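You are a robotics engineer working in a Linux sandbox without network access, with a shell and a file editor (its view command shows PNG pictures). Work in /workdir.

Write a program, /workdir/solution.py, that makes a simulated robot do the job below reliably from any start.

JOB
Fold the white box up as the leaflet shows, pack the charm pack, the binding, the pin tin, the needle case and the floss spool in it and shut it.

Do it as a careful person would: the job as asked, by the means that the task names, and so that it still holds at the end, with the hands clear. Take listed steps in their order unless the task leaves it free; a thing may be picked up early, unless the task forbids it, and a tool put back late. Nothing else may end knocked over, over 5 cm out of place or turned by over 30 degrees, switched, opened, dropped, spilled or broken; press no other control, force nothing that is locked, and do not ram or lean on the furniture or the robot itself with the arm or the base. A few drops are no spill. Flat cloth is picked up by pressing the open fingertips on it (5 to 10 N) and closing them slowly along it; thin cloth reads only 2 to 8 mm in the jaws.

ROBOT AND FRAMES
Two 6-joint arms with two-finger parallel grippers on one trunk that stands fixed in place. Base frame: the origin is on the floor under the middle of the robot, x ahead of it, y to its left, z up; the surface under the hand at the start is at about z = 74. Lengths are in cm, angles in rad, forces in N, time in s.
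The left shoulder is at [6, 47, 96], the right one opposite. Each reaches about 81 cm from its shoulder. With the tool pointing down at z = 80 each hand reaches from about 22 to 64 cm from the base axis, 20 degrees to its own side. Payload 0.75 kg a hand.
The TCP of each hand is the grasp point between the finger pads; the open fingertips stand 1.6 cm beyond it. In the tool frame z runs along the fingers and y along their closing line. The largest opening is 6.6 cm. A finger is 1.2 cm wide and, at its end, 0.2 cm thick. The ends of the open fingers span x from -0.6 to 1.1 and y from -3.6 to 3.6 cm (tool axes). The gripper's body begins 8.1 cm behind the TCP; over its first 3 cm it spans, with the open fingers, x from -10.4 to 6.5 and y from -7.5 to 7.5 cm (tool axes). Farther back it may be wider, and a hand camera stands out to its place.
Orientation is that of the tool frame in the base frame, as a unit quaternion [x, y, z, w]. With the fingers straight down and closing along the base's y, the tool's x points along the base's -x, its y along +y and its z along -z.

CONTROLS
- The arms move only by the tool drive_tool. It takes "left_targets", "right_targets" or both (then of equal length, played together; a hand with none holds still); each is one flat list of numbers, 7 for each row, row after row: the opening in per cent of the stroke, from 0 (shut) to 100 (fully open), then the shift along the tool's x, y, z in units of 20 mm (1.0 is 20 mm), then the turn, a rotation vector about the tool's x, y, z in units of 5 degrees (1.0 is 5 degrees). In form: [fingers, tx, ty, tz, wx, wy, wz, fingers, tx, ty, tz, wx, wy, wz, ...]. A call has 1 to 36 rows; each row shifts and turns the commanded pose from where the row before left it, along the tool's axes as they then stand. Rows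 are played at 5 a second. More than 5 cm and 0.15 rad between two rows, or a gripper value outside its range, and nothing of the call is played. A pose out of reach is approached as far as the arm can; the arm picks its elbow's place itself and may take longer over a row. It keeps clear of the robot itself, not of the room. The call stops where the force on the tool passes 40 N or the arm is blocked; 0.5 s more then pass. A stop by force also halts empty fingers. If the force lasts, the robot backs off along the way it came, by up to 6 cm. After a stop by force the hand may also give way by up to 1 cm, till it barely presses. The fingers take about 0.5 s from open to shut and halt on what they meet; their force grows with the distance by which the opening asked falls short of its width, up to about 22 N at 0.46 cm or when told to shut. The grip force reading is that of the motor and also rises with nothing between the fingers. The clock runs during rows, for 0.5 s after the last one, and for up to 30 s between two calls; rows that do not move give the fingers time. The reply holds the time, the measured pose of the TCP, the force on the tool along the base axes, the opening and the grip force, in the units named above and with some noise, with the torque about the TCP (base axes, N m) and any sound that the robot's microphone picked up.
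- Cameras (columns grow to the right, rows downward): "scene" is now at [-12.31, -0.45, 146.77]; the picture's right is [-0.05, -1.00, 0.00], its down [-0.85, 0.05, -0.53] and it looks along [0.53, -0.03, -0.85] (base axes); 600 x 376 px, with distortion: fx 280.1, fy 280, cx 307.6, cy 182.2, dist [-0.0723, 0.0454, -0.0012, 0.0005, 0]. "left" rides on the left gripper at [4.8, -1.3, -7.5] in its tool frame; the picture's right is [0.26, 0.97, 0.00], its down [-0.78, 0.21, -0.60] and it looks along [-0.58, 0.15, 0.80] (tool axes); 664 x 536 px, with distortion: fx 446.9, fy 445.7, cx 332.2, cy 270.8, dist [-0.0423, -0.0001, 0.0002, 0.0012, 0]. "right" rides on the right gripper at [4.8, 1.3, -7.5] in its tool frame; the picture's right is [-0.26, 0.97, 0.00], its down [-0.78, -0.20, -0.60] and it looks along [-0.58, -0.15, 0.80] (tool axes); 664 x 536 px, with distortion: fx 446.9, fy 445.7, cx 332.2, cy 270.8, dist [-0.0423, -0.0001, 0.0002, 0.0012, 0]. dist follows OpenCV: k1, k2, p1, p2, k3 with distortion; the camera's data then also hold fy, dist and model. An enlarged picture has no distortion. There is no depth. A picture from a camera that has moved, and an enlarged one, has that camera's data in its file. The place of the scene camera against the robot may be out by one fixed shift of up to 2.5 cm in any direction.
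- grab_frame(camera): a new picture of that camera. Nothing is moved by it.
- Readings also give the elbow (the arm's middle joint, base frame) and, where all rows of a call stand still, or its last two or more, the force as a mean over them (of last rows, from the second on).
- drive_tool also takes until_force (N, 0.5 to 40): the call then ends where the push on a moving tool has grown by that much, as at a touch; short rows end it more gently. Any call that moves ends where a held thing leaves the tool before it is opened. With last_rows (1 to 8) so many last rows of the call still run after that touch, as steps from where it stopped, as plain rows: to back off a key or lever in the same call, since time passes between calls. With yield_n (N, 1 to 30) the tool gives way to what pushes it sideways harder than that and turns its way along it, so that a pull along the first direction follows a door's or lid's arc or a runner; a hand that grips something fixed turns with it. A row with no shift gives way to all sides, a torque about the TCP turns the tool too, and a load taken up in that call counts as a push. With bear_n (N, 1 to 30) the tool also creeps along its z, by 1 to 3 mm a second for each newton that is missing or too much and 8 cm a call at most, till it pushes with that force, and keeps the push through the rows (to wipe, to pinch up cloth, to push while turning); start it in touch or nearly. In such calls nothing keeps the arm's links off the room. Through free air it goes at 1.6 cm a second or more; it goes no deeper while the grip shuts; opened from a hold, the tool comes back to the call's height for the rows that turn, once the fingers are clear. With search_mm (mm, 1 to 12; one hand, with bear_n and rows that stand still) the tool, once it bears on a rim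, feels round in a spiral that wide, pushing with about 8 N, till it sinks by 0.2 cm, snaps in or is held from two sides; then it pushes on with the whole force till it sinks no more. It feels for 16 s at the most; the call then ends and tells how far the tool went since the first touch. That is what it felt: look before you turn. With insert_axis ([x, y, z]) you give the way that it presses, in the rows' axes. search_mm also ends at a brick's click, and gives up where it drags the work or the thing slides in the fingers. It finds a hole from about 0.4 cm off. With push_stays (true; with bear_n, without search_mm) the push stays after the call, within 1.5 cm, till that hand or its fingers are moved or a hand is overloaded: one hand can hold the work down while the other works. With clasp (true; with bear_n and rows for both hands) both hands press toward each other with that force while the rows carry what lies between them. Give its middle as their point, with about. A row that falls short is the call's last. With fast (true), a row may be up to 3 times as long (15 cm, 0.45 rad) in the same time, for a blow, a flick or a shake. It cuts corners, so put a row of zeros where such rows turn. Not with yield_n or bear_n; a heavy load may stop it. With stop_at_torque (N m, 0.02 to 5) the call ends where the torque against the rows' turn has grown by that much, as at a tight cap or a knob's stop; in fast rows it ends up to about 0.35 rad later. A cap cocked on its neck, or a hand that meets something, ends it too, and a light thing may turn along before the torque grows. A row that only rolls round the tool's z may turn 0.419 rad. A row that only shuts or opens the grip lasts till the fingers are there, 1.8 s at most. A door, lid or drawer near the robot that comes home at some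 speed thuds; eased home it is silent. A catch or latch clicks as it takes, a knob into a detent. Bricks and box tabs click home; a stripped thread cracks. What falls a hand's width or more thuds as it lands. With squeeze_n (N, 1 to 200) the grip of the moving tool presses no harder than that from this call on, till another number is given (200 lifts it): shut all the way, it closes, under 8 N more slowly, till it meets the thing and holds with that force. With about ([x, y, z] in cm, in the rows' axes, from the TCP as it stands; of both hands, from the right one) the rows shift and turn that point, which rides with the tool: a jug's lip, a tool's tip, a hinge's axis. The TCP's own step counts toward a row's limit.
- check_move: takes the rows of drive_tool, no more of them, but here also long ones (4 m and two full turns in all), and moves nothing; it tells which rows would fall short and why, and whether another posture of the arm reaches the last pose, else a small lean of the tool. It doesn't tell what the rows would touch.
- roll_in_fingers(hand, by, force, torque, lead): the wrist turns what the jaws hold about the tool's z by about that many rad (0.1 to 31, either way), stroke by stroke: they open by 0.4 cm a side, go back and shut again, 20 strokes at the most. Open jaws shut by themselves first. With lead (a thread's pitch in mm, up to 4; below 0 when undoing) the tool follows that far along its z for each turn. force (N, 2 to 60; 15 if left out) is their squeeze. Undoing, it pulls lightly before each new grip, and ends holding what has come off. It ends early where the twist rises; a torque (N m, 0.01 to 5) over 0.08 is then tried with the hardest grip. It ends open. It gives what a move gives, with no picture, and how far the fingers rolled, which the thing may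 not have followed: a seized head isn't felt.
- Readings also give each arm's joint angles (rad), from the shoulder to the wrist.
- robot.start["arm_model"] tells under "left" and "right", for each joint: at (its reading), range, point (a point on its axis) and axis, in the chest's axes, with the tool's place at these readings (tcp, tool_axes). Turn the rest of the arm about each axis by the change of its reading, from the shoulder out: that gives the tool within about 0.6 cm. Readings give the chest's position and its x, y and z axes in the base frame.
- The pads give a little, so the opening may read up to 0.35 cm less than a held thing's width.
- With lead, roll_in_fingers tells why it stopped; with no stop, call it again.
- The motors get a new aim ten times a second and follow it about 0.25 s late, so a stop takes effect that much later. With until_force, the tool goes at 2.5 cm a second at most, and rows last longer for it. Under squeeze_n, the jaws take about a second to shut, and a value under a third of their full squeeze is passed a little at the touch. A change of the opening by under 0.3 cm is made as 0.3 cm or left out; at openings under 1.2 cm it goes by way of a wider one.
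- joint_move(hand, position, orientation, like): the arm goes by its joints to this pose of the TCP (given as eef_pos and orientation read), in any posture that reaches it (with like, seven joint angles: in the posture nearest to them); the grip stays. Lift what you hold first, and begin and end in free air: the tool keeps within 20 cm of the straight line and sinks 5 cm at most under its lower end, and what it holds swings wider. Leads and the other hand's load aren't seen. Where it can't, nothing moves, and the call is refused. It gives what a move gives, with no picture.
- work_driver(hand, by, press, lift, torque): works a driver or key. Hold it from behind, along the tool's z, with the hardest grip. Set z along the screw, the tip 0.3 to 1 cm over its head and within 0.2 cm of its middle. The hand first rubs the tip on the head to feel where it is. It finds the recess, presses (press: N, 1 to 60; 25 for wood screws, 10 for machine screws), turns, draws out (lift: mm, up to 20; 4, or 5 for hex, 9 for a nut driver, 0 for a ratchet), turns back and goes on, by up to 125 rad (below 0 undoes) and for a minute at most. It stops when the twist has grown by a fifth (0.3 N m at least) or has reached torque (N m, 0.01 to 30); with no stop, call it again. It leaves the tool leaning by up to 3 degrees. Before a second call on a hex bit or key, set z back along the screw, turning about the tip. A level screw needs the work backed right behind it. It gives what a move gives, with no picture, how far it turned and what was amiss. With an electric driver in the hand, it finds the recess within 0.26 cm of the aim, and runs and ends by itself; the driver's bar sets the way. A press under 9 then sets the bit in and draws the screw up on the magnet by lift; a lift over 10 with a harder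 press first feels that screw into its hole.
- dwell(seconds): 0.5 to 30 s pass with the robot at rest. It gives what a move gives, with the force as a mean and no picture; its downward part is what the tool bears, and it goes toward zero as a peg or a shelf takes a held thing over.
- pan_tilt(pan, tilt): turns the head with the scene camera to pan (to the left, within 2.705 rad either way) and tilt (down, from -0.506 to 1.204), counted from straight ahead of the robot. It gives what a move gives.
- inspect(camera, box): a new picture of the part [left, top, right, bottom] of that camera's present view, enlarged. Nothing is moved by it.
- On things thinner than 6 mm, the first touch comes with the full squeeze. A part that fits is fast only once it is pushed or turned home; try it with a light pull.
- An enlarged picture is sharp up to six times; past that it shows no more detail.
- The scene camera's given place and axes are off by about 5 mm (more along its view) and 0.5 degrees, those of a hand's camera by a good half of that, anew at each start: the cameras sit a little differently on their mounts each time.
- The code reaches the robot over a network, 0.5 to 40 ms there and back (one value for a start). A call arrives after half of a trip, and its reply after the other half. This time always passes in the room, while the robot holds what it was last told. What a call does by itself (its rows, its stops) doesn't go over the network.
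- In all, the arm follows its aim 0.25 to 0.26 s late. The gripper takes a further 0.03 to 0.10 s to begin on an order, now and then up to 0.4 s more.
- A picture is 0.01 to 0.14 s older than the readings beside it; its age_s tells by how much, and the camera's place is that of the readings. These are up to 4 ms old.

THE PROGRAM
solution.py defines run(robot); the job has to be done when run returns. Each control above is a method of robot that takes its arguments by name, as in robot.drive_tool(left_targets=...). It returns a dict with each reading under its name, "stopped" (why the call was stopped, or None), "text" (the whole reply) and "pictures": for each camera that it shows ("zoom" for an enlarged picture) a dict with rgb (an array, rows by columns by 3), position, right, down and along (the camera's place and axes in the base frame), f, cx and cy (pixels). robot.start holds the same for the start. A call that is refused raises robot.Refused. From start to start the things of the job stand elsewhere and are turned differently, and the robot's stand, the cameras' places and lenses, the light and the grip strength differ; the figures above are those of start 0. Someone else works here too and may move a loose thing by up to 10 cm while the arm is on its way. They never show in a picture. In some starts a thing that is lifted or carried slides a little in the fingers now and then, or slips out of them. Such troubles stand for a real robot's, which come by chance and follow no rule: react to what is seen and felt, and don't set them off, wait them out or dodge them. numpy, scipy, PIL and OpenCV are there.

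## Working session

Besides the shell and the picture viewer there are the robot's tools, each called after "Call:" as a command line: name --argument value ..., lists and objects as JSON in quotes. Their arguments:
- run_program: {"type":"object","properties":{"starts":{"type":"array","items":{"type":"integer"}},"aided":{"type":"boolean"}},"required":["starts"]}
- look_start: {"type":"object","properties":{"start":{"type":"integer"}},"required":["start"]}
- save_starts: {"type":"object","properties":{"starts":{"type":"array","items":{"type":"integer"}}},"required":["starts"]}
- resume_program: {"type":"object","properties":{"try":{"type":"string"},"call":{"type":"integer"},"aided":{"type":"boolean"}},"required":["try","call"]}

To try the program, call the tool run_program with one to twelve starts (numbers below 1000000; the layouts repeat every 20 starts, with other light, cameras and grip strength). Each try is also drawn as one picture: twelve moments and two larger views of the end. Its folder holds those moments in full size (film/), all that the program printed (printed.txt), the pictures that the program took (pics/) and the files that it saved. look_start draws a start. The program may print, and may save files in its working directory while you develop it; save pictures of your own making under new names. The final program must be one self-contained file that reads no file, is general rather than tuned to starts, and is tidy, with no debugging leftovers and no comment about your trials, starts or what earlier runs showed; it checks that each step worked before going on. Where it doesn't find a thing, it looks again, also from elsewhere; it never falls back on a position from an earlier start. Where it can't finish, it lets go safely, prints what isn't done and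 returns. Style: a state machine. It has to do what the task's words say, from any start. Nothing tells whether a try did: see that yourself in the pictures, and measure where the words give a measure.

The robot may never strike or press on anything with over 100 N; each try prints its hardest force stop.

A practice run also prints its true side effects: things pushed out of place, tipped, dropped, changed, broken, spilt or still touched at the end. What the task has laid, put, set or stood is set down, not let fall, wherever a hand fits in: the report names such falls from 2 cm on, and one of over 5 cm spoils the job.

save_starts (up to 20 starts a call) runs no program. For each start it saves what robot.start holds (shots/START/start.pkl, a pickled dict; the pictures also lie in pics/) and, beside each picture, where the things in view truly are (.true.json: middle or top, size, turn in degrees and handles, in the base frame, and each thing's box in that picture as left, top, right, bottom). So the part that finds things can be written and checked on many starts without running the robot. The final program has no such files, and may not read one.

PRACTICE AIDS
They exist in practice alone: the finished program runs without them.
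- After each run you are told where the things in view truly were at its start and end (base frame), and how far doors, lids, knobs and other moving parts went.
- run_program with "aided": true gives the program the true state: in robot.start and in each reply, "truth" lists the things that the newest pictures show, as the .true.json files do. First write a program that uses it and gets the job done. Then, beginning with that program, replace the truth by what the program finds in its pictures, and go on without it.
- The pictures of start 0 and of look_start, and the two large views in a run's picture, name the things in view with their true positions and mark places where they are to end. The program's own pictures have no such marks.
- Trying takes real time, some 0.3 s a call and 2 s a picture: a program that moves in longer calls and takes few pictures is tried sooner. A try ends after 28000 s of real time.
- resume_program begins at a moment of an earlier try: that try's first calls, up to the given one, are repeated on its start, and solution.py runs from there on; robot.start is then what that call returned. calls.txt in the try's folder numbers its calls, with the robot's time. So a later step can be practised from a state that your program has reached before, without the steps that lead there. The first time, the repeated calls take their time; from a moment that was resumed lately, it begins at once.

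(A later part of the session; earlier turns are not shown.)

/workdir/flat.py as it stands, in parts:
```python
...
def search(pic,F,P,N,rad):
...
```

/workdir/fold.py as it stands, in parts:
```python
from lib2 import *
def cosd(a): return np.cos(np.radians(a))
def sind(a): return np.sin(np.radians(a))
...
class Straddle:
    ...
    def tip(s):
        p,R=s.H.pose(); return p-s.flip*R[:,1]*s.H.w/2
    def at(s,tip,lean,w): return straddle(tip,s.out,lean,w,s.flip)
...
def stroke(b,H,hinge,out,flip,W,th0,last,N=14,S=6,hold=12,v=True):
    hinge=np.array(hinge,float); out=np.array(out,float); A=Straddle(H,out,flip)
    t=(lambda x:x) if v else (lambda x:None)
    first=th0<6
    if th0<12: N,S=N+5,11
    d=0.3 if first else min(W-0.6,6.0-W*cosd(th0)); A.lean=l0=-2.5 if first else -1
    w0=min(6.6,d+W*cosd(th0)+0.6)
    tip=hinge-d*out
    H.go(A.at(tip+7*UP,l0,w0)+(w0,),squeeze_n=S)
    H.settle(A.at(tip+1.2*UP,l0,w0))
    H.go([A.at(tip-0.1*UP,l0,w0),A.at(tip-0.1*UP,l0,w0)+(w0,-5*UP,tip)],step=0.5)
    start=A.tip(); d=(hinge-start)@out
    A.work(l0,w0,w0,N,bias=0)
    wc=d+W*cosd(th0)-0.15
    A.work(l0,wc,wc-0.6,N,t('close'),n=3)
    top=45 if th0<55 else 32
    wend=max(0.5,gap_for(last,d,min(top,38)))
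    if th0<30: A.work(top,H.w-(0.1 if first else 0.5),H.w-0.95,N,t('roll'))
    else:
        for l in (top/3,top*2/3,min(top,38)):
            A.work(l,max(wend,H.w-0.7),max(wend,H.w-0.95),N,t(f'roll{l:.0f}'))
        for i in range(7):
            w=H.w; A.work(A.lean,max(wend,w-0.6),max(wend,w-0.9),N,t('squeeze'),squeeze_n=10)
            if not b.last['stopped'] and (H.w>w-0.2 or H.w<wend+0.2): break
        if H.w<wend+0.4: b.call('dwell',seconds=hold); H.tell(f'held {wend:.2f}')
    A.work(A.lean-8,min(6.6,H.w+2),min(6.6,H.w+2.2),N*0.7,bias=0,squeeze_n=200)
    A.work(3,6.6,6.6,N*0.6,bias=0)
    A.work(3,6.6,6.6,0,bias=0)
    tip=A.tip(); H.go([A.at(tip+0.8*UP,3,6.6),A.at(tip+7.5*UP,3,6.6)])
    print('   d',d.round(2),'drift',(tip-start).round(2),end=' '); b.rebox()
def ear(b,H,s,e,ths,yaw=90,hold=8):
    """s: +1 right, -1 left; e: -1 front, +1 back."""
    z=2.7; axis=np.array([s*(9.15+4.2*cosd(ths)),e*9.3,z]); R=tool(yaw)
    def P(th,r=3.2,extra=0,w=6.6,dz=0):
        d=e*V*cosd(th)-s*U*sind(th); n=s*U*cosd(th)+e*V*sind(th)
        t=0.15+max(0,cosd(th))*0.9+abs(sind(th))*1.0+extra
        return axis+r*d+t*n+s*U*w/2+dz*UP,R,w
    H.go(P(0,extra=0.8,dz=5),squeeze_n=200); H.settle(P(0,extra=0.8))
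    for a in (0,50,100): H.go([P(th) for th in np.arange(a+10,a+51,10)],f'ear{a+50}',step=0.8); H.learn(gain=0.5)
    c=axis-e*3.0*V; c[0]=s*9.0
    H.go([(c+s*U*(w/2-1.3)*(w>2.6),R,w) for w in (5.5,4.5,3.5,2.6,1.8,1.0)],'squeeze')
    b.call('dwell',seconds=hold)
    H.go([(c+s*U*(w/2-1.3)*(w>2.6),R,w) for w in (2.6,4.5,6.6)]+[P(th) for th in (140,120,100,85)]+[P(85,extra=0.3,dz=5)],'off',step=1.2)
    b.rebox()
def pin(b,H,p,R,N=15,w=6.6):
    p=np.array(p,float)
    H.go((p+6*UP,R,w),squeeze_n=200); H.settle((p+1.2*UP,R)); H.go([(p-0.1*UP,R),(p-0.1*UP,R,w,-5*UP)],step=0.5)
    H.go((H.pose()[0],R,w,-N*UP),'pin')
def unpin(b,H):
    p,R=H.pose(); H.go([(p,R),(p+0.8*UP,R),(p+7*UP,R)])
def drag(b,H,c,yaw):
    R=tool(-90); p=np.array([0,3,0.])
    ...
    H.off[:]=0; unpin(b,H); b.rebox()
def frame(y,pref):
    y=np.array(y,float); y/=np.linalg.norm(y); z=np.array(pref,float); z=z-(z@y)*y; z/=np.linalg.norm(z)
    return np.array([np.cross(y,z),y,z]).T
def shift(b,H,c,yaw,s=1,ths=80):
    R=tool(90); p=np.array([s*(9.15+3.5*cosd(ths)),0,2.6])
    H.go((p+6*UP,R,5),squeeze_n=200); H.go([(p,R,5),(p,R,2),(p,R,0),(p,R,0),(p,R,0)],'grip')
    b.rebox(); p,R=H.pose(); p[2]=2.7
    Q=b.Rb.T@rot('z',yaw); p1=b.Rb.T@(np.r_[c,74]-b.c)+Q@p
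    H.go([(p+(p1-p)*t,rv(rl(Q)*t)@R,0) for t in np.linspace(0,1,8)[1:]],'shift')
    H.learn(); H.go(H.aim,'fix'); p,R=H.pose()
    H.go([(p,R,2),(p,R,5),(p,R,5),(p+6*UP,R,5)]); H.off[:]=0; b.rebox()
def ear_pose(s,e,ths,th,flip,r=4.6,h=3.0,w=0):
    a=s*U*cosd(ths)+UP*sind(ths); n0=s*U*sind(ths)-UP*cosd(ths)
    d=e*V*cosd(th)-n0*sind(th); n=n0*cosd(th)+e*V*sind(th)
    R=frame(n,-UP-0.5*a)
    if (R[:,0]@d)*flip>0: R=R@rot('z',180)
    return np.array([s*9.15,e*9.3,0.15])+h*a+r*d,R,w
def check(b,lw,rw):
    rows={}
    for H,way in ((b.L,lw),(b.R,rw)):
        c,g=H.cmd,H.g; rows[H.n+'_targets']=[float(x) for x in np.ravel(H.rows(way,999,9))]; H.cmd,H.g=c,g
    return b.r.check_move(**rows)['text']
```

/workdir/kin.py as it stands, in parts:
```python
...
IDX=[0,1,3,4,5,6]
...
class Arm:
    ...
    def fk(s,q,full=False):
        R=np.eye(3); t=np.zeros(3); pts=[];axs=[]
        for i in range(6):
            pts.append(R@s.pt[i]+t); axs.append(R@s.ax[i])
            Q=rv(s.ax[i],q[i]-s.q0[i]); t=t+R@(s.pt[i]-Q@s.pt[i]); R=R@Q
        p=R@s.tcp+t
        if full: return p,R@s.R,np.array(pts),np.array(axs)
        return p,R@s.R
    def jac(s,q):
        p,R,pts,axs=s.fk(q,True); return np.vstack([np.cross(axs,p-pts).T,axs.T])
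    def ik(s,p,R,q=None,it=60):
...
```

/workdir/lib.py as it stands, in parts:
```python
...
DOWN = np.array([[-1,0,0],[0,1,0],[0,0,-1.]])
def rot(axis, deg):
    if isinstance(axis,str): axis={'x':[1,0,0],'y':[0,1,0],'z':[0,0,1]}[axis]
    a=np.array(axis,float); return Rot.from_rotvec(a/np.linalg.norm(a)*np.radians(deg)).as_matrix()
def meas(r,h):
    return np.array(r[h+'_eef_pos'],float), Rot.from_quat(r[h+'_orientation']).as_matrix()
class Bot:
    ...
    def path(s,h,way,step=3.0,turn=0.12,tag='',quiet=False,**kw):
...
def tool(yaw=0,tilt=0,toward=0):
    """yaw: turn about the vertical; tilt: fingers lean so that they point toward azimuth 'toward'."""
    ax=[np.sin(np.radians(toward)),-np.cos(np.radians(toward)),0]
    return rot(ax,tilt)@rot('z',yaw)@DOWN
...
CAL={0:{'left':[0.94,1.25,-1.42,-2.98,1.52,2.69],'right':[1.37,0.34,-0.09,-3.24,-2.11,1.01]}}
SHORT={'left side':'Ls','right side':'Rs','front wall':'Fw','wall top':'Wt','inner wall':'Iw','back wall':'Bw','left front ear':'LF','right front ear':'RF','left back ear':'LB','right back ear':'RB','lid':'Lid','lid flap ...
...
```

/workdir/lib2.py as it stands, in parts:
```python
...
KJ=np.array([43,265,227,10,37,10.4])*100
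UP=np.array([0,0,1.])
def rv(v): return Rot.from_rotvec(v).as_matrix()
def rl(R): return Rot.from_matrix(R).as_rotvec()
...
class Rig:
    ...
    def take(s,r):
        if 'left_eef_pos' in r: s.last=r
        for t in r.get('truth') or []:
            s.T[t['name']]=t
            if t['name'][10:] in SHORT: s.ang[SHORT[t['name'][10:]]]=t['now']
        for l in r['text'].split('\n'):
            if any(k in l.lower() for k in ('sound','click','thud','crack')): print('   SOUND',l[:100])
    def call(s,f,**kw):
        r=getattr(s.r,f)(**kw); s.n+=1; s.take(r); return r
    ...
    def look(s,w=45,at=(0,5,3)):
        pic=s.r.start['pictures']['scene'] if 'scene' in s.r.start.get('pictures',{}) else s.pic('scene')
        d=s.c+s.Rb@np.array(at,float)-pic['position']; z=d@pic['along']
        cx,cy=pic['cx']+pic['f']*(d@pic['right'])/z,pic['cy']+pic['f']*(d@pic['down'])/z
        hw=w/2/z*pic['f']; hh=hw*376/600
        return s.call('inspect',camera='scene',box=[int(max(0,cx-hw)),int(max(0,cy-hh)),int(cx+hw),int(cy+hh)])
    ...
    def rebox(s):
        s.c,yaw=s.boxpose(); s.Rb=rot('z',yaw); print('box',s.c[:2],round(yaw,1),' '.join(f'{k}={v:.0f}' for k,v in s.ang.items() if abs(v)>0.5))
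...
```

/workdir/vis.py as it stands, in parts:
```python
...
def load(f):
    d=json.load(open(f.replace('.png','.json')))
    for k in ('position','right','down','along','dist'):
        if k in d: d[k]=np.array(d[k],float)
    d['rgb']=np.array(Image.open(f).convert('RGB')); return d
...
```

```bash
cd /workdir && cat > lib3.py <<'EOF'
import numpy as np, pickle
from scipy.spatial.transform import Rotation as Rot
from kin import Arm, IDX
from lib import rot, meas, DOWN, tool, SHORT, CAL
import lib2
from lib2 import KJ, UP, rv, rl, straddle
PLAY=np.radians([0.25,0.55,0.46,0.2,0.13,0.32])
class Hand:
    """Poses are those of the point between the fingertips, in the frame of the box."""
    def __init__(s,rig,name,am,dq):
        s.rig=rig; s.n=name; s.arm=Arm(am); s.dq=np.radians(dq)
        s.side=np.zeros(6); s.g=s.w; s.aim=None; s.sync()
    @property
    def q(s): return np.array(s.rig.last[s.n+'_joint angles'])[IDX]
    @property
    def w(s): return s.rig.last[s.n+'_gripper_width']
    @property
    def F(s): return s.rig.Rb.T@np.array(s.rig.last[s.n+'_contact_force'])
    def moved(s,p,R,q,d):
        p0,R0=s.arm.fk(q); p1,R1=s.arm.fk(q+d); return p+p1-p0,R1@R0.T@R
    def world(s):
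        p,R=s.moved(*meas(s.rig.last,s.n),s.q,s.dq); return p+1.6*R[:,2],R
    def pose(s):
        b=s.rig; p,R=s.world(); return b.Rb.T@(p-b.c),b.Rb.T@R
    def sync(s):
        s.cmd=s.moved(*meas(s.rig.last,s.n),s.q,PLAY*s.side); p,R=s.world(); s.goal=(p,R,np.zeros(6))
        s.qg,_=s.arm.ik(p-1.6*R[:,2],R,s.q+s.dq)
    def rows(s,way,step,turn):
        b=s.rig; out=[]
        for w in way:
            w=tuple(w)+(None,)*(5-len(w)); s.aim=w
            p1,R1=b.c+b.Rb@np.array(w[0],float),b.Rb@w[1]; f1=np.zeros(6)
            if w[3] is not None:
                f1=np.r_[b.Rb@w[3],b.Rb@np.cross((0*UP if w[4] is None else np.array(w[4])-w[0])+1.6*w[1][:,2],w[3])]
            if w[2] is not None: s.g=w[2]
            p0,R0,f0=s.goal; r=rl(R0.T@R1)
            n=int(max(1,np.ceil(np.linalg.norm(p1-p0)/step-1e-6),np.ceil(np.linalg.norm(r)/turn-1e-6)))
            for t in np.arange(1,n+1)/n:
                R=R0@rv(r*t); p=p0+(p1-p0)*t-1.6*R[:,2]
                q,e=s.arm.ik(p,R,s.qg)
                if e>0.1 and t==1: print('IK miss',s.n,p.round(1),round(e,2),q.round(2))
                s.side=np.clip(s.side+(q-s.qg)/np.radians(0.12),-1,1); s.qg=q
                p,R=s.moved(p,R,q,-s.dq+PLAY*s.side+s.arm.jac(q).T@(f0+(f1-f0)*t)/KJ)
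                pc,Rc=s.cmd; d=rl(Rc.T@R); m=int(max(1,np.ceil(np.linalg.norm(p-pc)/4.9),np.ceil(np.linalg.norm(d)/0.148)))
                for i in range(m): out.append(np.r_[np.clip(s.g/6.6*100,0,100),(Rc@rv(d*i/m)).T@(p-pc)/m/2,np.degrees(d/m)/5])
                s.cmd=(p,R)
            s.goal=(p1,R1,f1)
        return out
    def go(s,way,tag=None,step=2.5,turn=0.11,free=False,**kw):
        if not isinstance(way,list): way=[way]
        rows=s.rows(way,step,turn)
        for i in range(0,len(rows),36):
            r=s.rig.call('drive_tool',**{s.n+'_targets':[float(x) for x in np.ravel(rows[i:i+36])]},**kw)
            if r['stopped']:
                print('   STOP',r['stopped'][:90]); s.side[:]=0; s.sync(); break
        if free: s.sync()
        if tag is not None: s.tell(tag)
        return r
    def fly(s,way,tag=None,step=3.2,**kw): return s.go(way,tag,step=step,free=True,**kw)
    def err(s):
        p,R=s.pose(); return np.r_[np.array(s.aim[0])-p,rl(s.aim[1]@R.T)]
    def settle(s,way,tag=None,n=2,tol=0.15,**kw):
        s.fly(way,**kw)
        for i in range(n):
            e=s.err()
            if np.abs(e[:3]).max()<tol and np.abs(e[3:]).max()<tol/10: break
            s.fly(s.aim)
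        if tag is not None: s.tell(tag)
    tell=lib2.Hand.tell
class Rig(lib2.Rig):
    def __init__(s,robot,start=0,resume=False):
        if resume: robot.start=robot.dwell(seconds=0.5)
        s.r=robot; s.last=robot.start; s.n=int(resume); s.ang={}; s.T={}
        am=pickle.load(open(f'/workdir/shots/{start}/start.pkl','rb'))['arm_model']
        s.c,s.Rb=np.array([43.08,22.2,74.]),rot('z',-6.2)
        s.L,s.R=[Hand(s,h,am[h],CAL[start][h]) for h in ('left','right')]
        s.take(robot.start); s.old=dict(s.ang)
        if resume: s.n=resume+1
EOF
python3 - <<'EOF'
s=open('/workdir/fold.py').read()
s=s.replace('from lib2 import *','from lib3 import *')
s=s.replace("H.go(A.at(tip+7*UP,l0,w0)+(w0,),squeeze_n=S)","H.fly(A.at(tip+7*UP,l0,w0)+(w0,),squeeze_n=S)")
s=s.replace("tip=A.tip(); H.go([A.at(tip+0.8*UP,3,6.6),A.at(tip+7.5*UP,3,6.6)])","tip=A.tip(); H.fly([A.at(tip+0.8*UP,3,6.6),A.at(tip+7.5*UP,3,6.6)])")
a=s.index('def ear(');b=s.index('def frame')
s=s[:a]+'''def pin(b,H,p,R,N=15,w=6.6):
    p=np.array(p,float)
    H.fly((p+6*UP,R,w),squeeze_n=200); H.fly((p+1.2*UP,R)); H.go([(p+0.1*UP,R),(p+0.1*UP,R,w,-5*UP)],step=0.5)
    H.go((H.pose()[0],R,w,-N*UP),'pin')
def unpin(b,H):
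    p,R=H.pose(); H.fly([(p,R),(p+0.8*UP,R),(p+7*UP,R)])
'''+s[b:]
a=s.index('def shift(');b=s.index('def ear_pose')
s=s[:a]+'''def shift(b,H,c,yaw,s=1,ths=80):
    R=tool(90); p=np.array([s*(9.15+3.0*cosd(ths)),0,2.0])
    H.fly((p+6*UP,R,5),squeeze_n=200); H.settle((p,R,5)); H.go([(p,R,2),(p,R,0),(p,R,0),(p,R,0)],'grip')
    b.rebox(); p,R=H.pose()
    Q=b.Rb.T@rot('z',yaw); p1=b.Rb.T@(np.r_[c,74]-b.c)+Q@p
    H.go([(p+(p1-p)*t,rv(rl(Q)*t)@R,0) for t in np.linspace(0,1,8)[1:]],'shift')
    p,R=H.pose()
    H.fly([(p,R,2),(p,R,5),(p,R,5),(p+6*UP,R,5)]); b.rebox()
'''+s[b:]
s=s[:s.index('def check')]+'''def ear(b,H,s,e,flip,last=160,hold=10):
    ths=b.ang['Rs' if s>0 else 'Ls']; th0=b.ang[('R' if s>0 else 'L')+('B' if e>0 else 'F')]
    P=lambda th,w=0:ear_pose(s,e,min(ths+3,84),th,flip,w=w)
    p,R,w=P(th0,3.0)
    H.fly((p+5*UP,R,w),squeeze_n=200); H.settle((p,R,w),'at')
    H.go([P(th0,w) for w in (1,0,0,0)],'grip')
    for a in np.linspace(th0,last,5)[1:]: H.go([P(th) for th in np.linspace(a-(last-th0)/4,a,8)[1:]],f'ear{a:.0f}')
    b.call('dwell',seconds=hold)
    H.go([P(th) for th in np.linspace(last,100,10)[1:]],'back')
    p,R,w=P(100,3.0); H.fly([(p,R,w),(p,R,w),(p,R,w),(p+5*UP,R,w)],'off'); b.rebox()
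'''
open('/workdir/fold.py','w').write(s)
EOF
cat > solution.py <<'EOF'
import sys; sys.path.insert(0,'/workdir')
from fold import *
def run(robot):
    b=Rig(robot,resume=108); L,R=b.L,b.R; b.look(); b.rebox()
    L.fly(((6,0,11),tool(90)))
    shift(b,L,(34.5,19.5),-15)
    L.fly(((0,0,12),tool(0))); R.fly(((0,-35,16),tool(90,42,90)))
    pin(b,R,(6,-18.3,0),tool(90,42,90),14,3)
    L.fly(((-9,-12,10),tool(-90)))
    ear(b,L,-1,-1,1)
    unpin(b,R); pin(b,R,(0,-18.3,0),tool(90,42,90),14,3)
    L.fly(((9,-12,10),tool(90)))
    ear(b,L,1,-1,-1)
    L.fly(((0,10,14),tool(0))); unpin(b,R); b.look()
EOF
```

```text
(no output)
```

Call:
resume_program --try "018_start0" --call 108 --aided true

```text
start 0: the program ran to its end; ended at 253 s after 48 calls; force stops 0; side effects: none; picture: runs/021_start0/film.png
truly, at the start (base frame, cm): white box middle [43.1, 22.2, 74.1], turned -6.0 degrees; charm pack middle [52.4, -8.8, 75.7], turned -86.0 degrees; white box inside top [43.1, 22.4, 74.3], turned -6.0 degrees; binding middle [47.4, -16.4, 75.9], turned -90.0 degrees; pin tin middle [42.4, -8.4, 75.7], turned -90.0 degrees; needle case middle [33.4, -10.0, 75.6], turned -96.0 degrees; floss spool middle [37.9, -16.9, 76.0], turned -90.0 degrees; white box left side middle [31.6, 23.5, 74.1], turned to 0.0 degrees (shut 90.0, open 0.0); white box front wall middle [41.8, 10.2, 74.1], turned to -0.0 degrees (shut 90.0, open 0.0); white box wall top middle [41.5, 7.5, 74.1], turned to -0.0 degrees (shut 90.0, open 0.0); white box left front ear middle [30.3, 11.3, 74.1], turned to -0.0 degrees (shut 90.0, open 0.0); white box back wall middle [44.5, 34.2, 74.1], turned to -0.0 degrees (shut 90.0, open 0.0); white box right side middle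 [54.6, 20.9, 74.1], turned to 0.0 degrees (shut 90.0, open 0.0); white box inner wall middle [41.2, 4.8, 74.1], turned to 0.0 degrees (shut 90.0, open 0.0); white box left back ear middle [33.0, 35.4, 74.1], turned to 0.0 degrees (shut 90.0, open 0.0); white box right front ear middle [53.2, 8.8, 74.1], turned to -0.0 degrees (shut 90.0, open 0.0)
truly, at the end (base frame, cm): white box middle [34.9, 19.8, 74.2], turned -14.0 degrees; charm pack middle [52.4, -8.8, 75.7], turned -86.0 degrees; white box inside top [34.9, 20.0, 74.3], turned -14.0 degrees; binding middle [47.4, -16.4, 75.9], turned -90.0 degrees; needle case middle [33.4, -10.0, 75.6], turned -96.0 degrees; floss spool middle [37.9, -16.9, 76.0], turned -90.0 degrees; white box inner wall middle [30.6, 2.9, 74.1], turned to 0.2 degrees (shut 90.0, open 0.0); white box wall top middle [31.2, 5.5, 74.2], turned to 0.5 degrees (shut 90.0, open 0.0); white box front wall middle [31.9, 8.1, 74.2], turned to -0.9 degrees (shut 90.0, open 0.0); white box left front ear middle [22.5, 10.4, 76.6], turned to -0.1 degrees (shut 90.0, open 0.0); white box right front ear middle [39.1, 9.4, 77.1], turned to 95.5 degrees (shut 90.0, open 0.0); white box back wall middle [37.9, 31.5, 74.1], turned to 0.2 degrees (shut 90.0, open 0.0); white box left back ear middle [28.5, 33.9, 76.5], turned to -0.1 degrees (shut 90.0, open 0.0); white box right back ear middle [47.2, 29.1, 76.5], turned to -1.2 degrees (shut 90.0, open 0.0); white box left side middle [25.5, 22.2, 76.5], turned to 76.8 degrees (shut 90.0, open 0.0); white box right side middle [44.2, 17.5, 76.6], turned to 80.5 degrees (shut 90.0, open 0.0)
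truly, parts that move: white box left side turns from 90 (shut) to 0 (open) degrees: 0 at the start, 0 to 76.9 on the way, 76.8 at the end; white box front wall turns from 90 (shut) to 0 (open) degrees: -0 at the start, -3.6 to 2 on the way, -0.9 at the end; white box wall top turns from 90 (shut) to 0 (open) degrees: -0 at the start, -0.1 to 1 on the way, 0.5 at the end; white box left front ear turns from 90 (shut) to 0 (open) degrees: -0 at the start, -0.1 to -0 on the way, -0.1 at the end; white box back wall turns from 90 (shut) to 0 (open) degrees: -0 at the start, -0 to 0.2 on the way, 0.2 at the end; white box right side turns from 90 (shut) to 0 (open) degrees: 0 at the start, 0 to 90.3 on the way, 80.5 at the end; white box inner wall turns from 90 (shut) to 0 (open) degrees: 0 at the start, 0 to 2.1 on the way, 0.2 at the end; white box left back ear turns from 90 (shut) to 0 (open) degrees: 0 at the start, -0.1 to 0 on the way, -0.1 at the end
5 -0.1  0.1] yaw-0 tilt0 Rs=89
box [37. 20.] -9.7 Rs=89 RB=-1 RF=-1 Ls=77
[116] shift l p=[ 7.1 -1.4  1.9] e=[0.3  0.15 0.01] [ 0.4 -0.6  0.4] F=[ 9 -3 -1] w=0.2 | box[-2.1 -0.9  0.1] yaw-5 tilt0 Rs=90
box [34.8 19.5] -14.4 Rs=80 RB=-1 RF=-1 Ls=77
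[123] pin r p=[  6.  -17.8   0.7] e=[-0.02  0.04  0.04] [-0.4 -1.3  1.2] F=[ 0 -2 10] w=3.0 | box[-0.1  0.3  0.2] yaw0 tilt0 Rs=80
[128] at l p=[ -9.6 -13.7   5.8] e=[0.14 0.19 2.68] [ 0.2 -0.3 -0.5] F=[0 0 4] w=3.0 | box[-0.1  0.3  0.2] yaw0 tilt0 
[129] grip l p=[ -9.6 -13.7   5.7] e=[0.09 0.2  2.58] [ 0.3 -0.  -0.2] F=[0 1 2] w=0.99 | box[-0.1  0.3  0.2] yaw0 tilt0 
[130] ear40 l p=[ -6.7 -12.8   6.3] e=[0.08 0.   2.64] [-0.   0.  -0.3] F=[-4  4  1] w=0.0 | box[-0.1  0.3  0.2] yaw0 tilt0 
[131] ear80 l p=[ -5.2 -10.1   6.4] e=[0.04 0.03 2.53] [ 0.   0.2 -0.3] F=[ 6 -7 -3] w=0.0 | box[-0.1  0.3  0.2] yaw0 tilt0 
[132] ear120 l p=[-5.7 -7.   6.4] e=[ 0.11 -0.05  2.55] [ 0.1  0.2 -0.5] F=[ 5 -6 -4] w=0.0 | box[-0.1  0.3  0.2] yaw0 tilt0 
[133] ear160 l p=[-8.  -4.9  6.1] e=[0.15 0.04 2.75] [-0.   0.  -0.3] F=[ 6 -4 -3] w=0.0 | box[-0.1  0.3  0.2] yaw0 tilt0 
[135] back l p=[-5.1 -8.5  6.6] e=[0.13 0.01 2.69] [ 0.1 -0.1 -0.3] F=[-7  6  1] w=0.0 | box[-0.1  0.3  0.2] yaw0 tilt0 
[136] off l p=[-5.2 -8.5 11.5] e=[ 0.01 -0.03  2.6 ] [ 0.2  0.2 -0.2] F=[ 0  1 -5] w=3.0 | box[-0.1  0.3  0.2] yaw0 tilt0 
box [34.8 19.8] -14.3 Rs=80 RB=-1 RF=-1 Ls=77
[141] pin r p=[  0.1 -17.9   0.7] e=[ 0.01 -0.02  0.02] [-0.4 -0.9  0.3] F=[0 2 5] w=3.0 | 
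[144] at l p=[  9.6 -13.8   3.1] e=[ 0.05  0.11 -0.  ] [0.1 0.  0.1] F=[ 2 -1  2] w=3.0 | 
[145] grip l p=[  9.5 -13.7   2.8] e=[-0.08  0.19 -0.32] [ 0.3  0.3 -0.1] F=[-3  4  3] w=0.2 | Rs=83
[146] ear39 l p=[  6.5 -12.8   3. ] e=[-0.11  0.04 -0.46] [0.4 0.4 0.1] F=[13 -9 -4] w=0.2 | box[-0.   0.1  0.5] yaw0 tilt2 Rs=85 RF=39 Fw=2
[147] ear79 l p=[  4.8 -10.2   3.2] e=[-0.17 -0.02 -0.48] [0.3 0.3 0.5] F=[ 9 -8 -4] w=0.2 | box[0.1 0.1 0.2] yaw0 tilt1 Rs=87 RF=78 Fw=0
[148] ear120 l p=[ 5.3 -7.   3.2] e=[-0.2   0.02 -0.38] [0.4 0.3 0.3] F=[ 6 -5 -4] w=0.2 | RF=119
[149] ear160 l p=[ 7.9 -4.9  3.2] e=[-0.01  0.11 -0.07] [0.2 0.  0.1] F=[-9  5  1] w=0.2 | Rs=84 RF=159 Fw=-2 Wt=1 Iw=1
[151] back l p=[ 4.9 -8.5  3.6] e=[-0.08  0.05 -0.1 ] [ 0.2  0.2 -0.2] F=[-7  7  1] w=0.2 | box[0.1 0.  0.4] yaw0 tilt0 Rs=86 RF=100 Fw=-4 Iw=2
[152] off l p=[ 4.9 -8.5  8.4] e=[-0.07 -0.04 -0.26] [ 0.4 -0.2  0. ] F=[ 1  0 -6] w=3.0 | Rs=80 RF=96 Fw=-1 Iw=0
box [34.9 19.8] -14.2 Rs=80 RB=-1 RF=96 Fw=-1 Ls=77
```

```bash
cd /workdir && cat > solution.py <<'EOF'
import sys; sys.path.insert(0,'/workdir')
from fold import *
import re
def check(b,H,p,R,w):
    p0,R0=meas(b.last,H.n); p=np.array(p,float)-1.6*R[:,2]; rows=[]
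    for pp in (p+12*UP,p):
        rows+=list(np.r_[w/6.6*100,R0.T@(pp-p0)/2,np.degrees(rl(R0.T@R))/5]); p0,R0=pp,R
    t=b.r.check_move(**{H.n+'_targets':[float(x) for x in rows]})['text']
    m=re.search(r'row \d: ([^;]*); short by ([\d.]+)',t)
    return '.' if 'every row' in t else (m.group(1)[-4:]+m.group(2) if m else t[:80])
def run(robot):
    b=Rig(robot); L,R=b.L,b.R
    R.fly(((-5,-50,28),tool(0)))
    for name,Rt,w in (('y0',tool(0),0),('y90',tool(90),0),('y90open',tool(90),6.6),('y-90',tool(-90),3),('y180',tool(-170),3),('lean30',tool(90,30,0),3),('lean45',tool(90,45,0),3),('lean-30',tool(90,30,180),3)):
        for y in (8,25):
            print(name,y,[check(b,L,(x,y,74),Rt,w) for x in (20,22,24,26,28,30,32)])
EOF
```

```text
(no output)
```

Call:
run_program --starts '[0]' --aided true

```text
start 0: the program ran to its end; ended at 2 s after 113 calls; force stops 0; side effects: none; picture: runs/022_start0/film.png
truly, at the start (base frame, cm): white box middle [43.1, 22.2, 74.1], turned -6.0 degrees; charm pack middle [52.4, -8.8, 75.7], turned -86.0 degrees; white box inside top [43.1, 22.4, 74.3], turned -6.0 degrees; binding middle [47.4, -16.4, 75.9], turned -90.0 degrees; pin tin middle [42.4, -8.4, 75.7], turned -90.0 degrees; needle case middle [33.4, -10.0, 75.6], turned -96.0 degrees; floss spool middle [37.9, -16.9, 76.0], turned -90.0 degrees; white box left side middle [31.6, 23.5, 74.1], turned to 0.0 degrees (shut 90.0, open 0.0); white box front wall middle [41.8, 10.2, 74.1], turned to -0.0 degrees (shut 90.0, open 0.0); white box wall top middle [41.5, 7.5, 74.1], turned to -0.0 degrees (shut 90.0, open 0.0); white box left front ear middle [30.3, 11.3, 74.1], turned to -0.0 degrees (shut 90.0, open 0.0); white box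 back wall middle [44.5, 34.2, 74.1], turned to -0.0 degrees (shut 90.0, open 0.0); white box right side middle [54.6, 20.9, 74.1], turned to 0.0 degrees (shut 90.0, open 0.0); white box inner wall middle [41.2, 4.8, 74.1], turned to 0.0 degrees (shut 90.0, open 0.0); white box left back ear middle [33.0, 35.4, 74.1], turned to 0.0 degrees (shut 90.0, open 0.0); white box right front ear middle [53.2, 8.8, 74.1], turned to -0.0 degrees (shut 90.0, open 0.0)
truly, at the end (base frame, cm): white box middle [43.1, 22.2, 74.1], turned -6.0 degrees; charm pack middle [52.4, -8.8, 75.7], turned -86.0 degrees; white box inside top [43.1, 22.4, 74.3], turned -6.0 degrees; binding middle [47.4, -16.4, 75.9], turned -90.0 degrees; pin tin middle [42.4, -8.4, 75.7], turned -90.0 degrees; needle case middle [33.4, -10.0, 75.6], turned -96.0 degrees; floss spool middle [37.9, -16.9, 76.0], turned -90.0 degrees; white box left side middle [31.6, 23.5, 74.1], turned to 0.0 degrees (shut 90.0, open 0.0); white box front wall middle [41.8, 10.2, 74.1], turned to -0.0 degrees (shut 90.0, open 0.0); white box wall top middle [41.5, 7.5, 74.1], turned to -0.0 degrees (shut 90.0, open 0.0); white box left front ear middle [30.3, 11.3, 74.1], turned to -0.0 degrees (shut 90.0, open 0.0); white box back wall middle [44.5, 34.2, 74.1], turned to -0.0 degrees (shut 90.0, open 0.0); white box right side middle [54.6, 20.9, 74.1], turned to 0.0 degrees (shut 90.0, open 0.0); white box inner wall middle [41.2, 4.8, 74.1], turned to 0.0 degrees (shut 90.0, open 0.0); white box left back ear middle [33.0, 35.4, 74.1], turned to 0.0 degrees (shut 90.0, open 0.0); white box right front ear middle [53.2, 8.8, 74.1], turned to -0.0 degrees (shut 90.0, open 0.0)
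truly, parts that move: white box left side turns from 90 (shut) to 0 (open) degrees: 0 at the start, 0 to 0 on the way, 0 at the end; white box front wall turns from 90 (shut) to 0 (open) degrees: -0 at the start, -0 to -0 on the way, -0 at the end; white box wall top turns from 90 (shut) to 0 (open) degrees: -0 at the start, -0 to -0 on the way, -0 at the end; white box left front ear turns from 90 (shut) to 0 (open) degrees: -0 at the start, -0 to -0 on the way, -0 at the end; white box back wall turns from 90 (shut) to 0 (open) degrees: -0 at the start, -0 to -0 on the way, -0 at the end; white box right side turns from 90 (shut) to 0 (open) degrees: 0 at the start, 0 to 0 on the way, 0 at the end; white box inner wall turns from 90 (shut) to 0 (open) degrees: 0 at the start, 0 to 0 on the way, 0 at the end; white box left back ear turns from 90 (shut) to 0 (open) degrees: 0 at the start, 0 to 0 on the way, 0 at the end
y0 8 ['body2.7', 'body0.6', '.', '.', '.', '.', '.']
y0 25 ['body2.9', 'body0.7', '.', '.', '.', '.', '.']
y90 8 ['body9.2', 'body6.1', '.', '.', '.', '.', '.']
y90 25 ['body9.4', 'body6.2', 'body0.4', '.', '.', '.', '.']
y90open 8 ['body9.2', 'body6.1', '.', '.', '.', '.', '.']
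y90open 25 ['body9.4', 'body6.2', 'body0.4', '.', '.', '.', '.']
y-90 8 ['body9.2', 'body6.1', '.', '.', '.', '.', '.']
y-90 25 ['body9.4', 'body6.4', 'body0.4', '.', '.', '.', '.']
y180 8 ['body4.5', '.', '.', '.', '.', '.', '.']
y180 25 ['body4.8', '.', '.', '.', '.', '.', '.']
lean30 8 ['der)3.7', 'der)3.1', 'der)2.5', 'der)2.0', 'der)1.6', 'der)1.1', 'der)0.7']
lean30 25 ['der)3.2', 'der)2.6', 'der)2.0', 'der)1.5', 'der)1.1', 'der)0.7', 'der)0.4']
lean45 8 ['der)6.6', 'der)5.9', 'der)5.3', 'der)4.7', 'der)4.2', 'der)3.7', 'der)3.3']
lean45 25 ['der)6.0', 'der)5.3', 'der)4.7', 'der)4.1', 'der)3.6', 'der)3.1', 'der)2.7']
lean-30 8 ['body7.5', '.', '.', '.', '.', '.', '.']
lean-30 25 ['body7.6', '.', '.', '.', '.', '.', '.']
```

```bash
cd /workdir
python3 - <<'EOF'
s=open('/workdir/fold.py').read()
s=s[:s.index('def ear(')]+'''def ear(b,H,s,e,flip,last=150,hold=5):
    ths=min(b.ang['Rs' if s>0 else 'Ls']+4,84); th0=b.ang[('R' if s>0 else 'L')+('B' if e>0 else 'F')]
    p,R,w=ear_pose(s,e,ths,th0,flip,w=3.0)
    H.fly((p+5*UP,R,w),squeeze_n=200); H.settle((p,R,w))
    H.go([(p,R,w) for w in (1,0,0,0)],'grip')
    h=3.0+(H.pose()[0]-p)[2]
    P=lambda th,w=0:ear_pose(s,e,ths,th,flip,h=h,w=w)
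    H.go([P(th) for th in np.linspace(th0,last,30)[1:]],'ear')
    b.call('dwell',seconds=hold)
    H.go([P(th) for th in np.linspace(last,90,12)[1:]])
    p,R,w=P(90,3.0); H.fly([(p,R,w),(p,R,w),(p,R,w),(p+5*UP,R,w)]); b.rebox()
def both(b,lw,rw,tag=None,**kw):
    rows=[H.rows(w,2.5,0.11) for H,w in ((b.L,lw),(b.R,rw))]; n=max(map(len,rows))
    rows=[r+[np.r_[r[-1][0],np.zeros(6)]]*(n-len(r)) for r in rows]
    r=b.call('drive_tool',left_targets=[float(x) for x in np.ravel(rows[0])],right_targets=[float(x) for x in np.ravel(rows[1])],**kw)
    if r['stopped']: print('   STOP',r['stopped'][:90])
    if tag: b.L.tell(tag); b.R.tell(tag)
def ray(a): return np.array([0,-cosd(a),sind(a)])
def chain(a,h,r,off=0.15):
    """Point on the outer face of the inner wall, r from its crease, with the front wall at a and the two top creases at h in all."""
    return np.array([0,-9.66,0.15])+4.79*ray(a)+0.67*ray(a+h/2)+r*ray(a+h)+off*ray(a+h-90)
def far_at(tip,lean,w):
    """Pose with the far fingertip at tip, the hand leaning back toward -v."""
    y=np.array([0,cosd(lean),sind(lean)]); return np.array(tip)-y*w/2,frame(y,[0,sind(lean),-cosd(lean)]),w
'''
open('/workdir/fold.py','w').write(s)
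EOF
cat > solution.py <<'EOF'
import sys; sys.path.insert(0,'/workdir')
from fold import *
def run(robot):
    b=Rig(robot,resume=108); L,R=b.L,b.R; b.look(); b.rebox()
    L.fly(((6,0,11),tool(90)))
    shift(b,L,(37.5,19.5),-7)
    Rp=tool(90,28,90)
    L.fly(((0,0,12),tool(0))); R.fly(((0,-35,16),Rp))
    pin(b,R,(6,-17.8,0),Rp,14,3)
    L.fly(((-9,-12,10),tool(-90)))
    ear(b,L,-1,-1,1)
    unpin(b,R); pin(b,R,(-4,-17.8,0),Rp,14,3)
    L.fly(((9,-12,10),tool(90)))
    ear(b,L,1,-1,-1)
    L.fly(((0,0,14),tool(0))); unpin(b,R); R.fly(((0,-40,18),tool(0,20,90))); b.look(); b.rebox()
    print('MARK',b.n)
    for i in range(3):
        h=b.ang['Iw']+b.ang['Wt']
        if h<25: stroke(b,L,(0,-14.8,0),-V,-1,4.8,h,100); print('MARK',b.n)
    L.fly(((0,20,14),tool(90))); b.look()
EOF
```

```text
(no output)
```

Call:
resume_program --try "018_start0" --call 108 --aided true

```text
start 0: the program ran to its end; ended at 291 s after 82 calls; force stops 1, the hardest at 40 N; side effects: none; picture: runs/023_start0/film.png
truly, at the start (base frame, cm): white box middle [43.1, 22.2, 74.1], turned -6.0 degrees; charm pack middle [52.4, -8.8, 75.7], turned -86.0 degrees; white box inside top [43.1, 22.4, 74.3], turned -6.0 degrees; binding middle [47.4, -16.4, 75.9], turned -90.0 degrees; pin tin middle [42.4, -8.4, 75.7], turned -90.0 degrees; needle case middle [33.4, -10.0, 75.6], turned -96.0 degrees; floss spool middle [37.9, -16.9, 76.0], turned -90.0 degrees; white box left side middle [31.6, 23.5, 74.1], turned to 0.0 degrees (shut 90.0, open 0.0); white box front wall middle [41.8, 10.2, 74.1], turned to -0.0 degrees (shut 90.0, open 0.0); white box wall top middle [41.5, 7.5, 74.1], turned to -0.0 degrees (shut 90.0, open 0.0); white box left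 front ear middle [30.3, 11.3, 74.1], turned to -0.0 degrees (shut 90.0, open 0.0); white box back wall middle [44.5, 34.2, 74.1], turned to -0.0 degrees (shut 90.0, open 0.0); white box right side middle [54.6, 20.9, 74.1], turned to 0.0 degrees (shut 90.0, open 0.0); white box inner wall middle [41.2, 4.8, 74.1], turned to 0.0 degrees (shut 90.0, open 0.0); white box left back ear middle [33.0, 35.4, 74.1], turned to 0.0 degrees (shut 90.0, open 0.0); white box right front ear middle [53.2, 8.8, 74.1], turned to -0.0 degrees (shut 90.0, open 0.0)
truly, at the end (base frame, cm): white box middle [41.0, 21.2, 74.2], turned -20.0 degrees; charm pack middle [52.4, -8.8, 75.7], turned -86.0 degrees; white box inside top [41.1, 21.4, 74.3], turned -20.0 degrees; binding middle [47.4, -16.4, 75.9], turned -90.0 degrees; pin tin middle [42.4, -8.4, 75.7], turned -90.0 degrees; needle case middle [33.4, -10.0, 75.6], turned -96.0 degrees; floss spool middle [37.9, -16.9, 76.0], turned -90.0 degrees; white box lid middle [49.1, 43.4, 74.1], turned to 0.0 degrees (shut 90.0, open 0.0); white box back wall middle [45.1, 32.6, 74.2], turned to 0.0 degrees (shut 90.0, open 0.0); white box left back ear middle [36.0, 35.8, 76.5], turned to -0.1 degrees (shut 90.0, open 0.0); white box right back ear middle [54.1, 29.2, 76.5], turned to -1.2 degrees (shut 90.0, open 0.0); white box left lid wing middle [39.3, 47.4, 74.2], turned to 0.3 degrees (shut 90.0, open 0.0); white box right lid wing middle [59.1, 40.1, 74.2], turned to 0.2 degrees (shut 90.0, open 0.0); white box lid flap middle [52.9, 53.9, 74.2], turned to 0.0 degrees (shut 90.0, open 0.0); white box left side middle [31.9, 24.6, 76.5], turned to 77.3 degrees (shut 90.0, open 0.0); kit box parts board middle [43.4, -12.4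, 74.4], turned -90.0 degrees
truly, parts that move: white box left side turns from 90 (shut) to 0 (open) degrees: 0 at the start, 0 to 81 on the way, 77.3 at the end; white box front wall turns from 90 (shut) to 0 (open) degrees: -0 at the start, -3.9 to 1 on the way, -0.1 at the end; white box wall top turns from 90 (shut) to 0 (open) degrees: -0 at the start, -0.2 to 1.5 on the way, 1.1 at the end; white box left front ear turns from 90 (shut) to 0 (open) degrees: -0 at the start, -0.1 to 153.1 on the way, 89.1 at the end; white box back wall turns from 90 (shut) to 0 (open) degrees: -0 at the start, -0.1 to 0.3 on the way, 0 at the end; white box right side turns from 90 (shut) to 0 (open) degrees: 0 at the start, 0 to 92.8 on the way, 80.4 at the end; white box inner wall turns from 90 (shut) to 0 (open) degrees: 0 at the start, -0.7 to 2.4 on the way, -0.7 at the end; white box left back ear turns from 90 (shut) to 0 (open) degrees: 0 at the start, -0.1 to 0 on the way, -0.1 at the end
   3.2] e=[-0.07  0.01  0.04] [0.3 0.3 0.4] F=[ 1 -1 -6] w=0.2 | box[-0.2 -0.2  0.3] yaw0 tilt0 Fw=-2 Ls=81 Wt=1 Iw=2
[132] ear l p=[-7.3 -5.8  3.8] e=[ 0.03 -0.44  0.26] [-0.7 -0.1 -0.1] F=[ 7 -8 -5] w=0.2 | box[ 0.8 -0.2  0.7] yaw-3 tilt1 Fw=-2 Ls=78 Wt=1 LF=153
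box [38.7 19.1] -10.0 Rs=80 RB=-1 RF=-1 Fw=-1 Ls=77 LF=89
   STOP stopped in row 9 (right hand): the force on the tool passed its limit at 40 N (the reading
[140] pin r p=[ -3.5 -16.5   3.6] e=[ 0.05 -0.72 -0.58] [-1.7 -0.4  1.1] F=[ -3 -10  13] w=3.0 | Fw=-1 Ls=77 Wt=0 LF=89 Iw=0
IK miss left [45.9  3.7 83.7] 0.35 [0.8  1.22 0.09 0.07 1.82 2.24]
IK miss left [45.9  3.7 78.7] 3.14 [0.8  1.22 0.32 0.06 1.63 2.22]
IK miss left [45.9  3.7 78.7] 3.14 [0.8  1.22 0.32 0.06 1.63 2.22]
IK miss left [45.9  3.7 78.7] 3.14 [0.8  1.22 0.32 0.06 1.63 2.22]
IK miss left [45.9  3.7 78.7] 3.14 [0.8  1.22 0.32 0.06 1.63 2.22]
IK miss left [45.9  3.7 78.7] 3.14 [0.8  1.22 0.32 0.06 1.63 2.22]
IK miss left [45.9  3.7 78.7] 3.14 [0.8  1.22 0.32 0.06 1.63 2.22]
IK miss left [45.9  3.7 78.7] 3.14 [0.8  1.22 0.32 0.06 1.63 2.22]
[146] grip l p=[  9.4 -13.9   3.1] e=[-0.17  0.04  0.  ] [-0.3 -0.2 -0.6] F=[-7  5  6] w=0.99 | RF=1
IK miss left [45.5  3.8 78.8] 0.68 [0.81 1.22 0.4  0.06 1.6  2.14]
[147] ear l p=[ 6.6 -5.3  2.9] e=[-0.57  0.06 -0.46] [ 0.4  0.3 -0.6] F=[-12   5   9] w=0.3 | box[1.  0.7 0.1] yaw-5 tilt0 Rs=93 RF=143 Fw=1
box [39.8 19.7] -15.0 Rs=80 RB=-1 RF=84 Fw=1 Ls=77 LF=89
box [39.8 19.7] -15.0 Rs=80 RB=-1 RF=84 Fw=1 Ls=77 LF=89
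MARK 155
[161] close l p=[ -0.2 -17.1  -0.3] e=[ 0.09 -0.13  0.06] [-1.7  0.5  1.8] F=[ 3 -5 18] w=5.18 | Rs=80 RF=84 Fw=-0 Wt=1
[162] roll l p=[ -0.5 -15.6   1.3] e=[-0.19  0.68 -0.2 ] [ 5.1 -5.3 -6.4] F=[ 4 -9 29] w=4.19 | box[0.6 0.4 0.2] yaw-3 tilt0 
   d 0.34 drift [-0.13  0.92  0.06] box [40.4 20.4] -17.6 Rs=80 RB=-1 RF=84 Ls=77 Wt=1 LF=89
MARK 166
[171] close l p=[  0.3 -17.1  -0.3] e=[ 0.37 -0.07  0.09] [-1.3  0.5  1.5] F=[ 6 -9 14] w=4.98 | 
[172] roll l p=[  0.3 -15.9   1.1] e=[-0.02  0.45 -0.35] [ 4.7 -4.8 -6.2] F=[  5 -10  27] w=3.56 | 
   d 0.28 drift [1.07 0.01 0.06] box [40.4 20.5] -17.6 Rs=80 RB=-1 RF=84 Ls=77 LF=89 Iw=1
MARK 176
[182] close l p=[ -0.1 -17.   -0.4] e=[ 0.07 -0.08  0.03] [-1.2  0.6  1.7] F=[ 2 -4 18] w=5.25 | 
[183] roll l p=[ -0.3 -15.4   1.2] e=[-0.15  0.8  -0.37] [ 5.6 -4.6 -6. ] F=[  5 -10  28] w=3.83 | box[0.6 0.4 0.2] yaw-3 tilt0 Iw=-1
   d 0.39 drift [-0.1   0.86  0.01] box [41.  21.2] -20.1 Rs=80 RB=-1 RF=84 Ls=77 Wt=1 LF=89 Iw=-1
MARK 187
```

```bash
cd /workdir && head -12 runs/023_start0/printed.txt | cut -c1-260
```

```text
box [36.5 20.2] -9.6 Rs=80 RB=-1 RF=-1 Ls=77
[117] grip l p=[ 9.9 -0.   2.2] e=[ 0.24 -0.01  0.21] [ 0.1 -0.8  0.2] F=[ 1 -2  0] w=0.2 | box[ 0.7 -0.1  0.2] yaw0 tilt0 Rs=90
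box [37.2 20. ] -9.2 Rs=90 RB=-1 RF=-1 Ls=77
[118] shift l p=[10.  -0.1  2.6] e=[0.4  0.02 0.43] [-0.2 -0.8 -0.1] F=[-5  1  2] w=0.2 | box[ 0.9 -0.5  0.4] yaw2 tilt1 
box [38.  19.4] -7.5 Rs=80 RB=-1 RF=-1 Ls=77
[125] pin r p=[  5.8 -17.8   0.7] e=[-0.07 -0.12  0.02] [-1.4 -1.7  1.8] F=[ 1  5 10] w=2.97 | Rs=80
[131] grip l p=[ -9.7 -13.9   3.2] e=[-0.07  0.01  0.04] [0.3 0.3 0.4] F=[ 1 -1 -6] w=0.2 | box[-0.2 -0.2  0.3] yaw0 tilt0 Fw=-2 Ls=81 Wt=1 Iw=2
[132] ear l p=[-7.3 -5.8  3.8] e=[ 0.03 -0.44  0.26] [-0.7 -0.1 -0.1] F=[ 7 -8 -5] w=0.2 | box[ 0.8 -0.2  0.7] yaw-3 tilt1 Fw=-2 Ls=78 Wt=1 LF=153
box [38.7 19.1] -10.0 Rs=80 RB=-1 RF=-1 Fw=-1 Ls=77 LF=89
   STOP stopped in row 9 (right hand): the force on the tool passed its limit at 40 N (the reading
[140] pin r p=[ -3.5 -16.5   3.6] e=[ 0.05 -0.72 -0.58] [-1.7 -0.4  1.1] F=[ -3 -10  13] w=3.0 | Fw=-1 Ls=77 Wt=0 LF=89 Iw=0
IK miss left [45.9  3.7 83.7] 0.35 [0.8  1.22 0.09 0.07 1.82 2.24]
```

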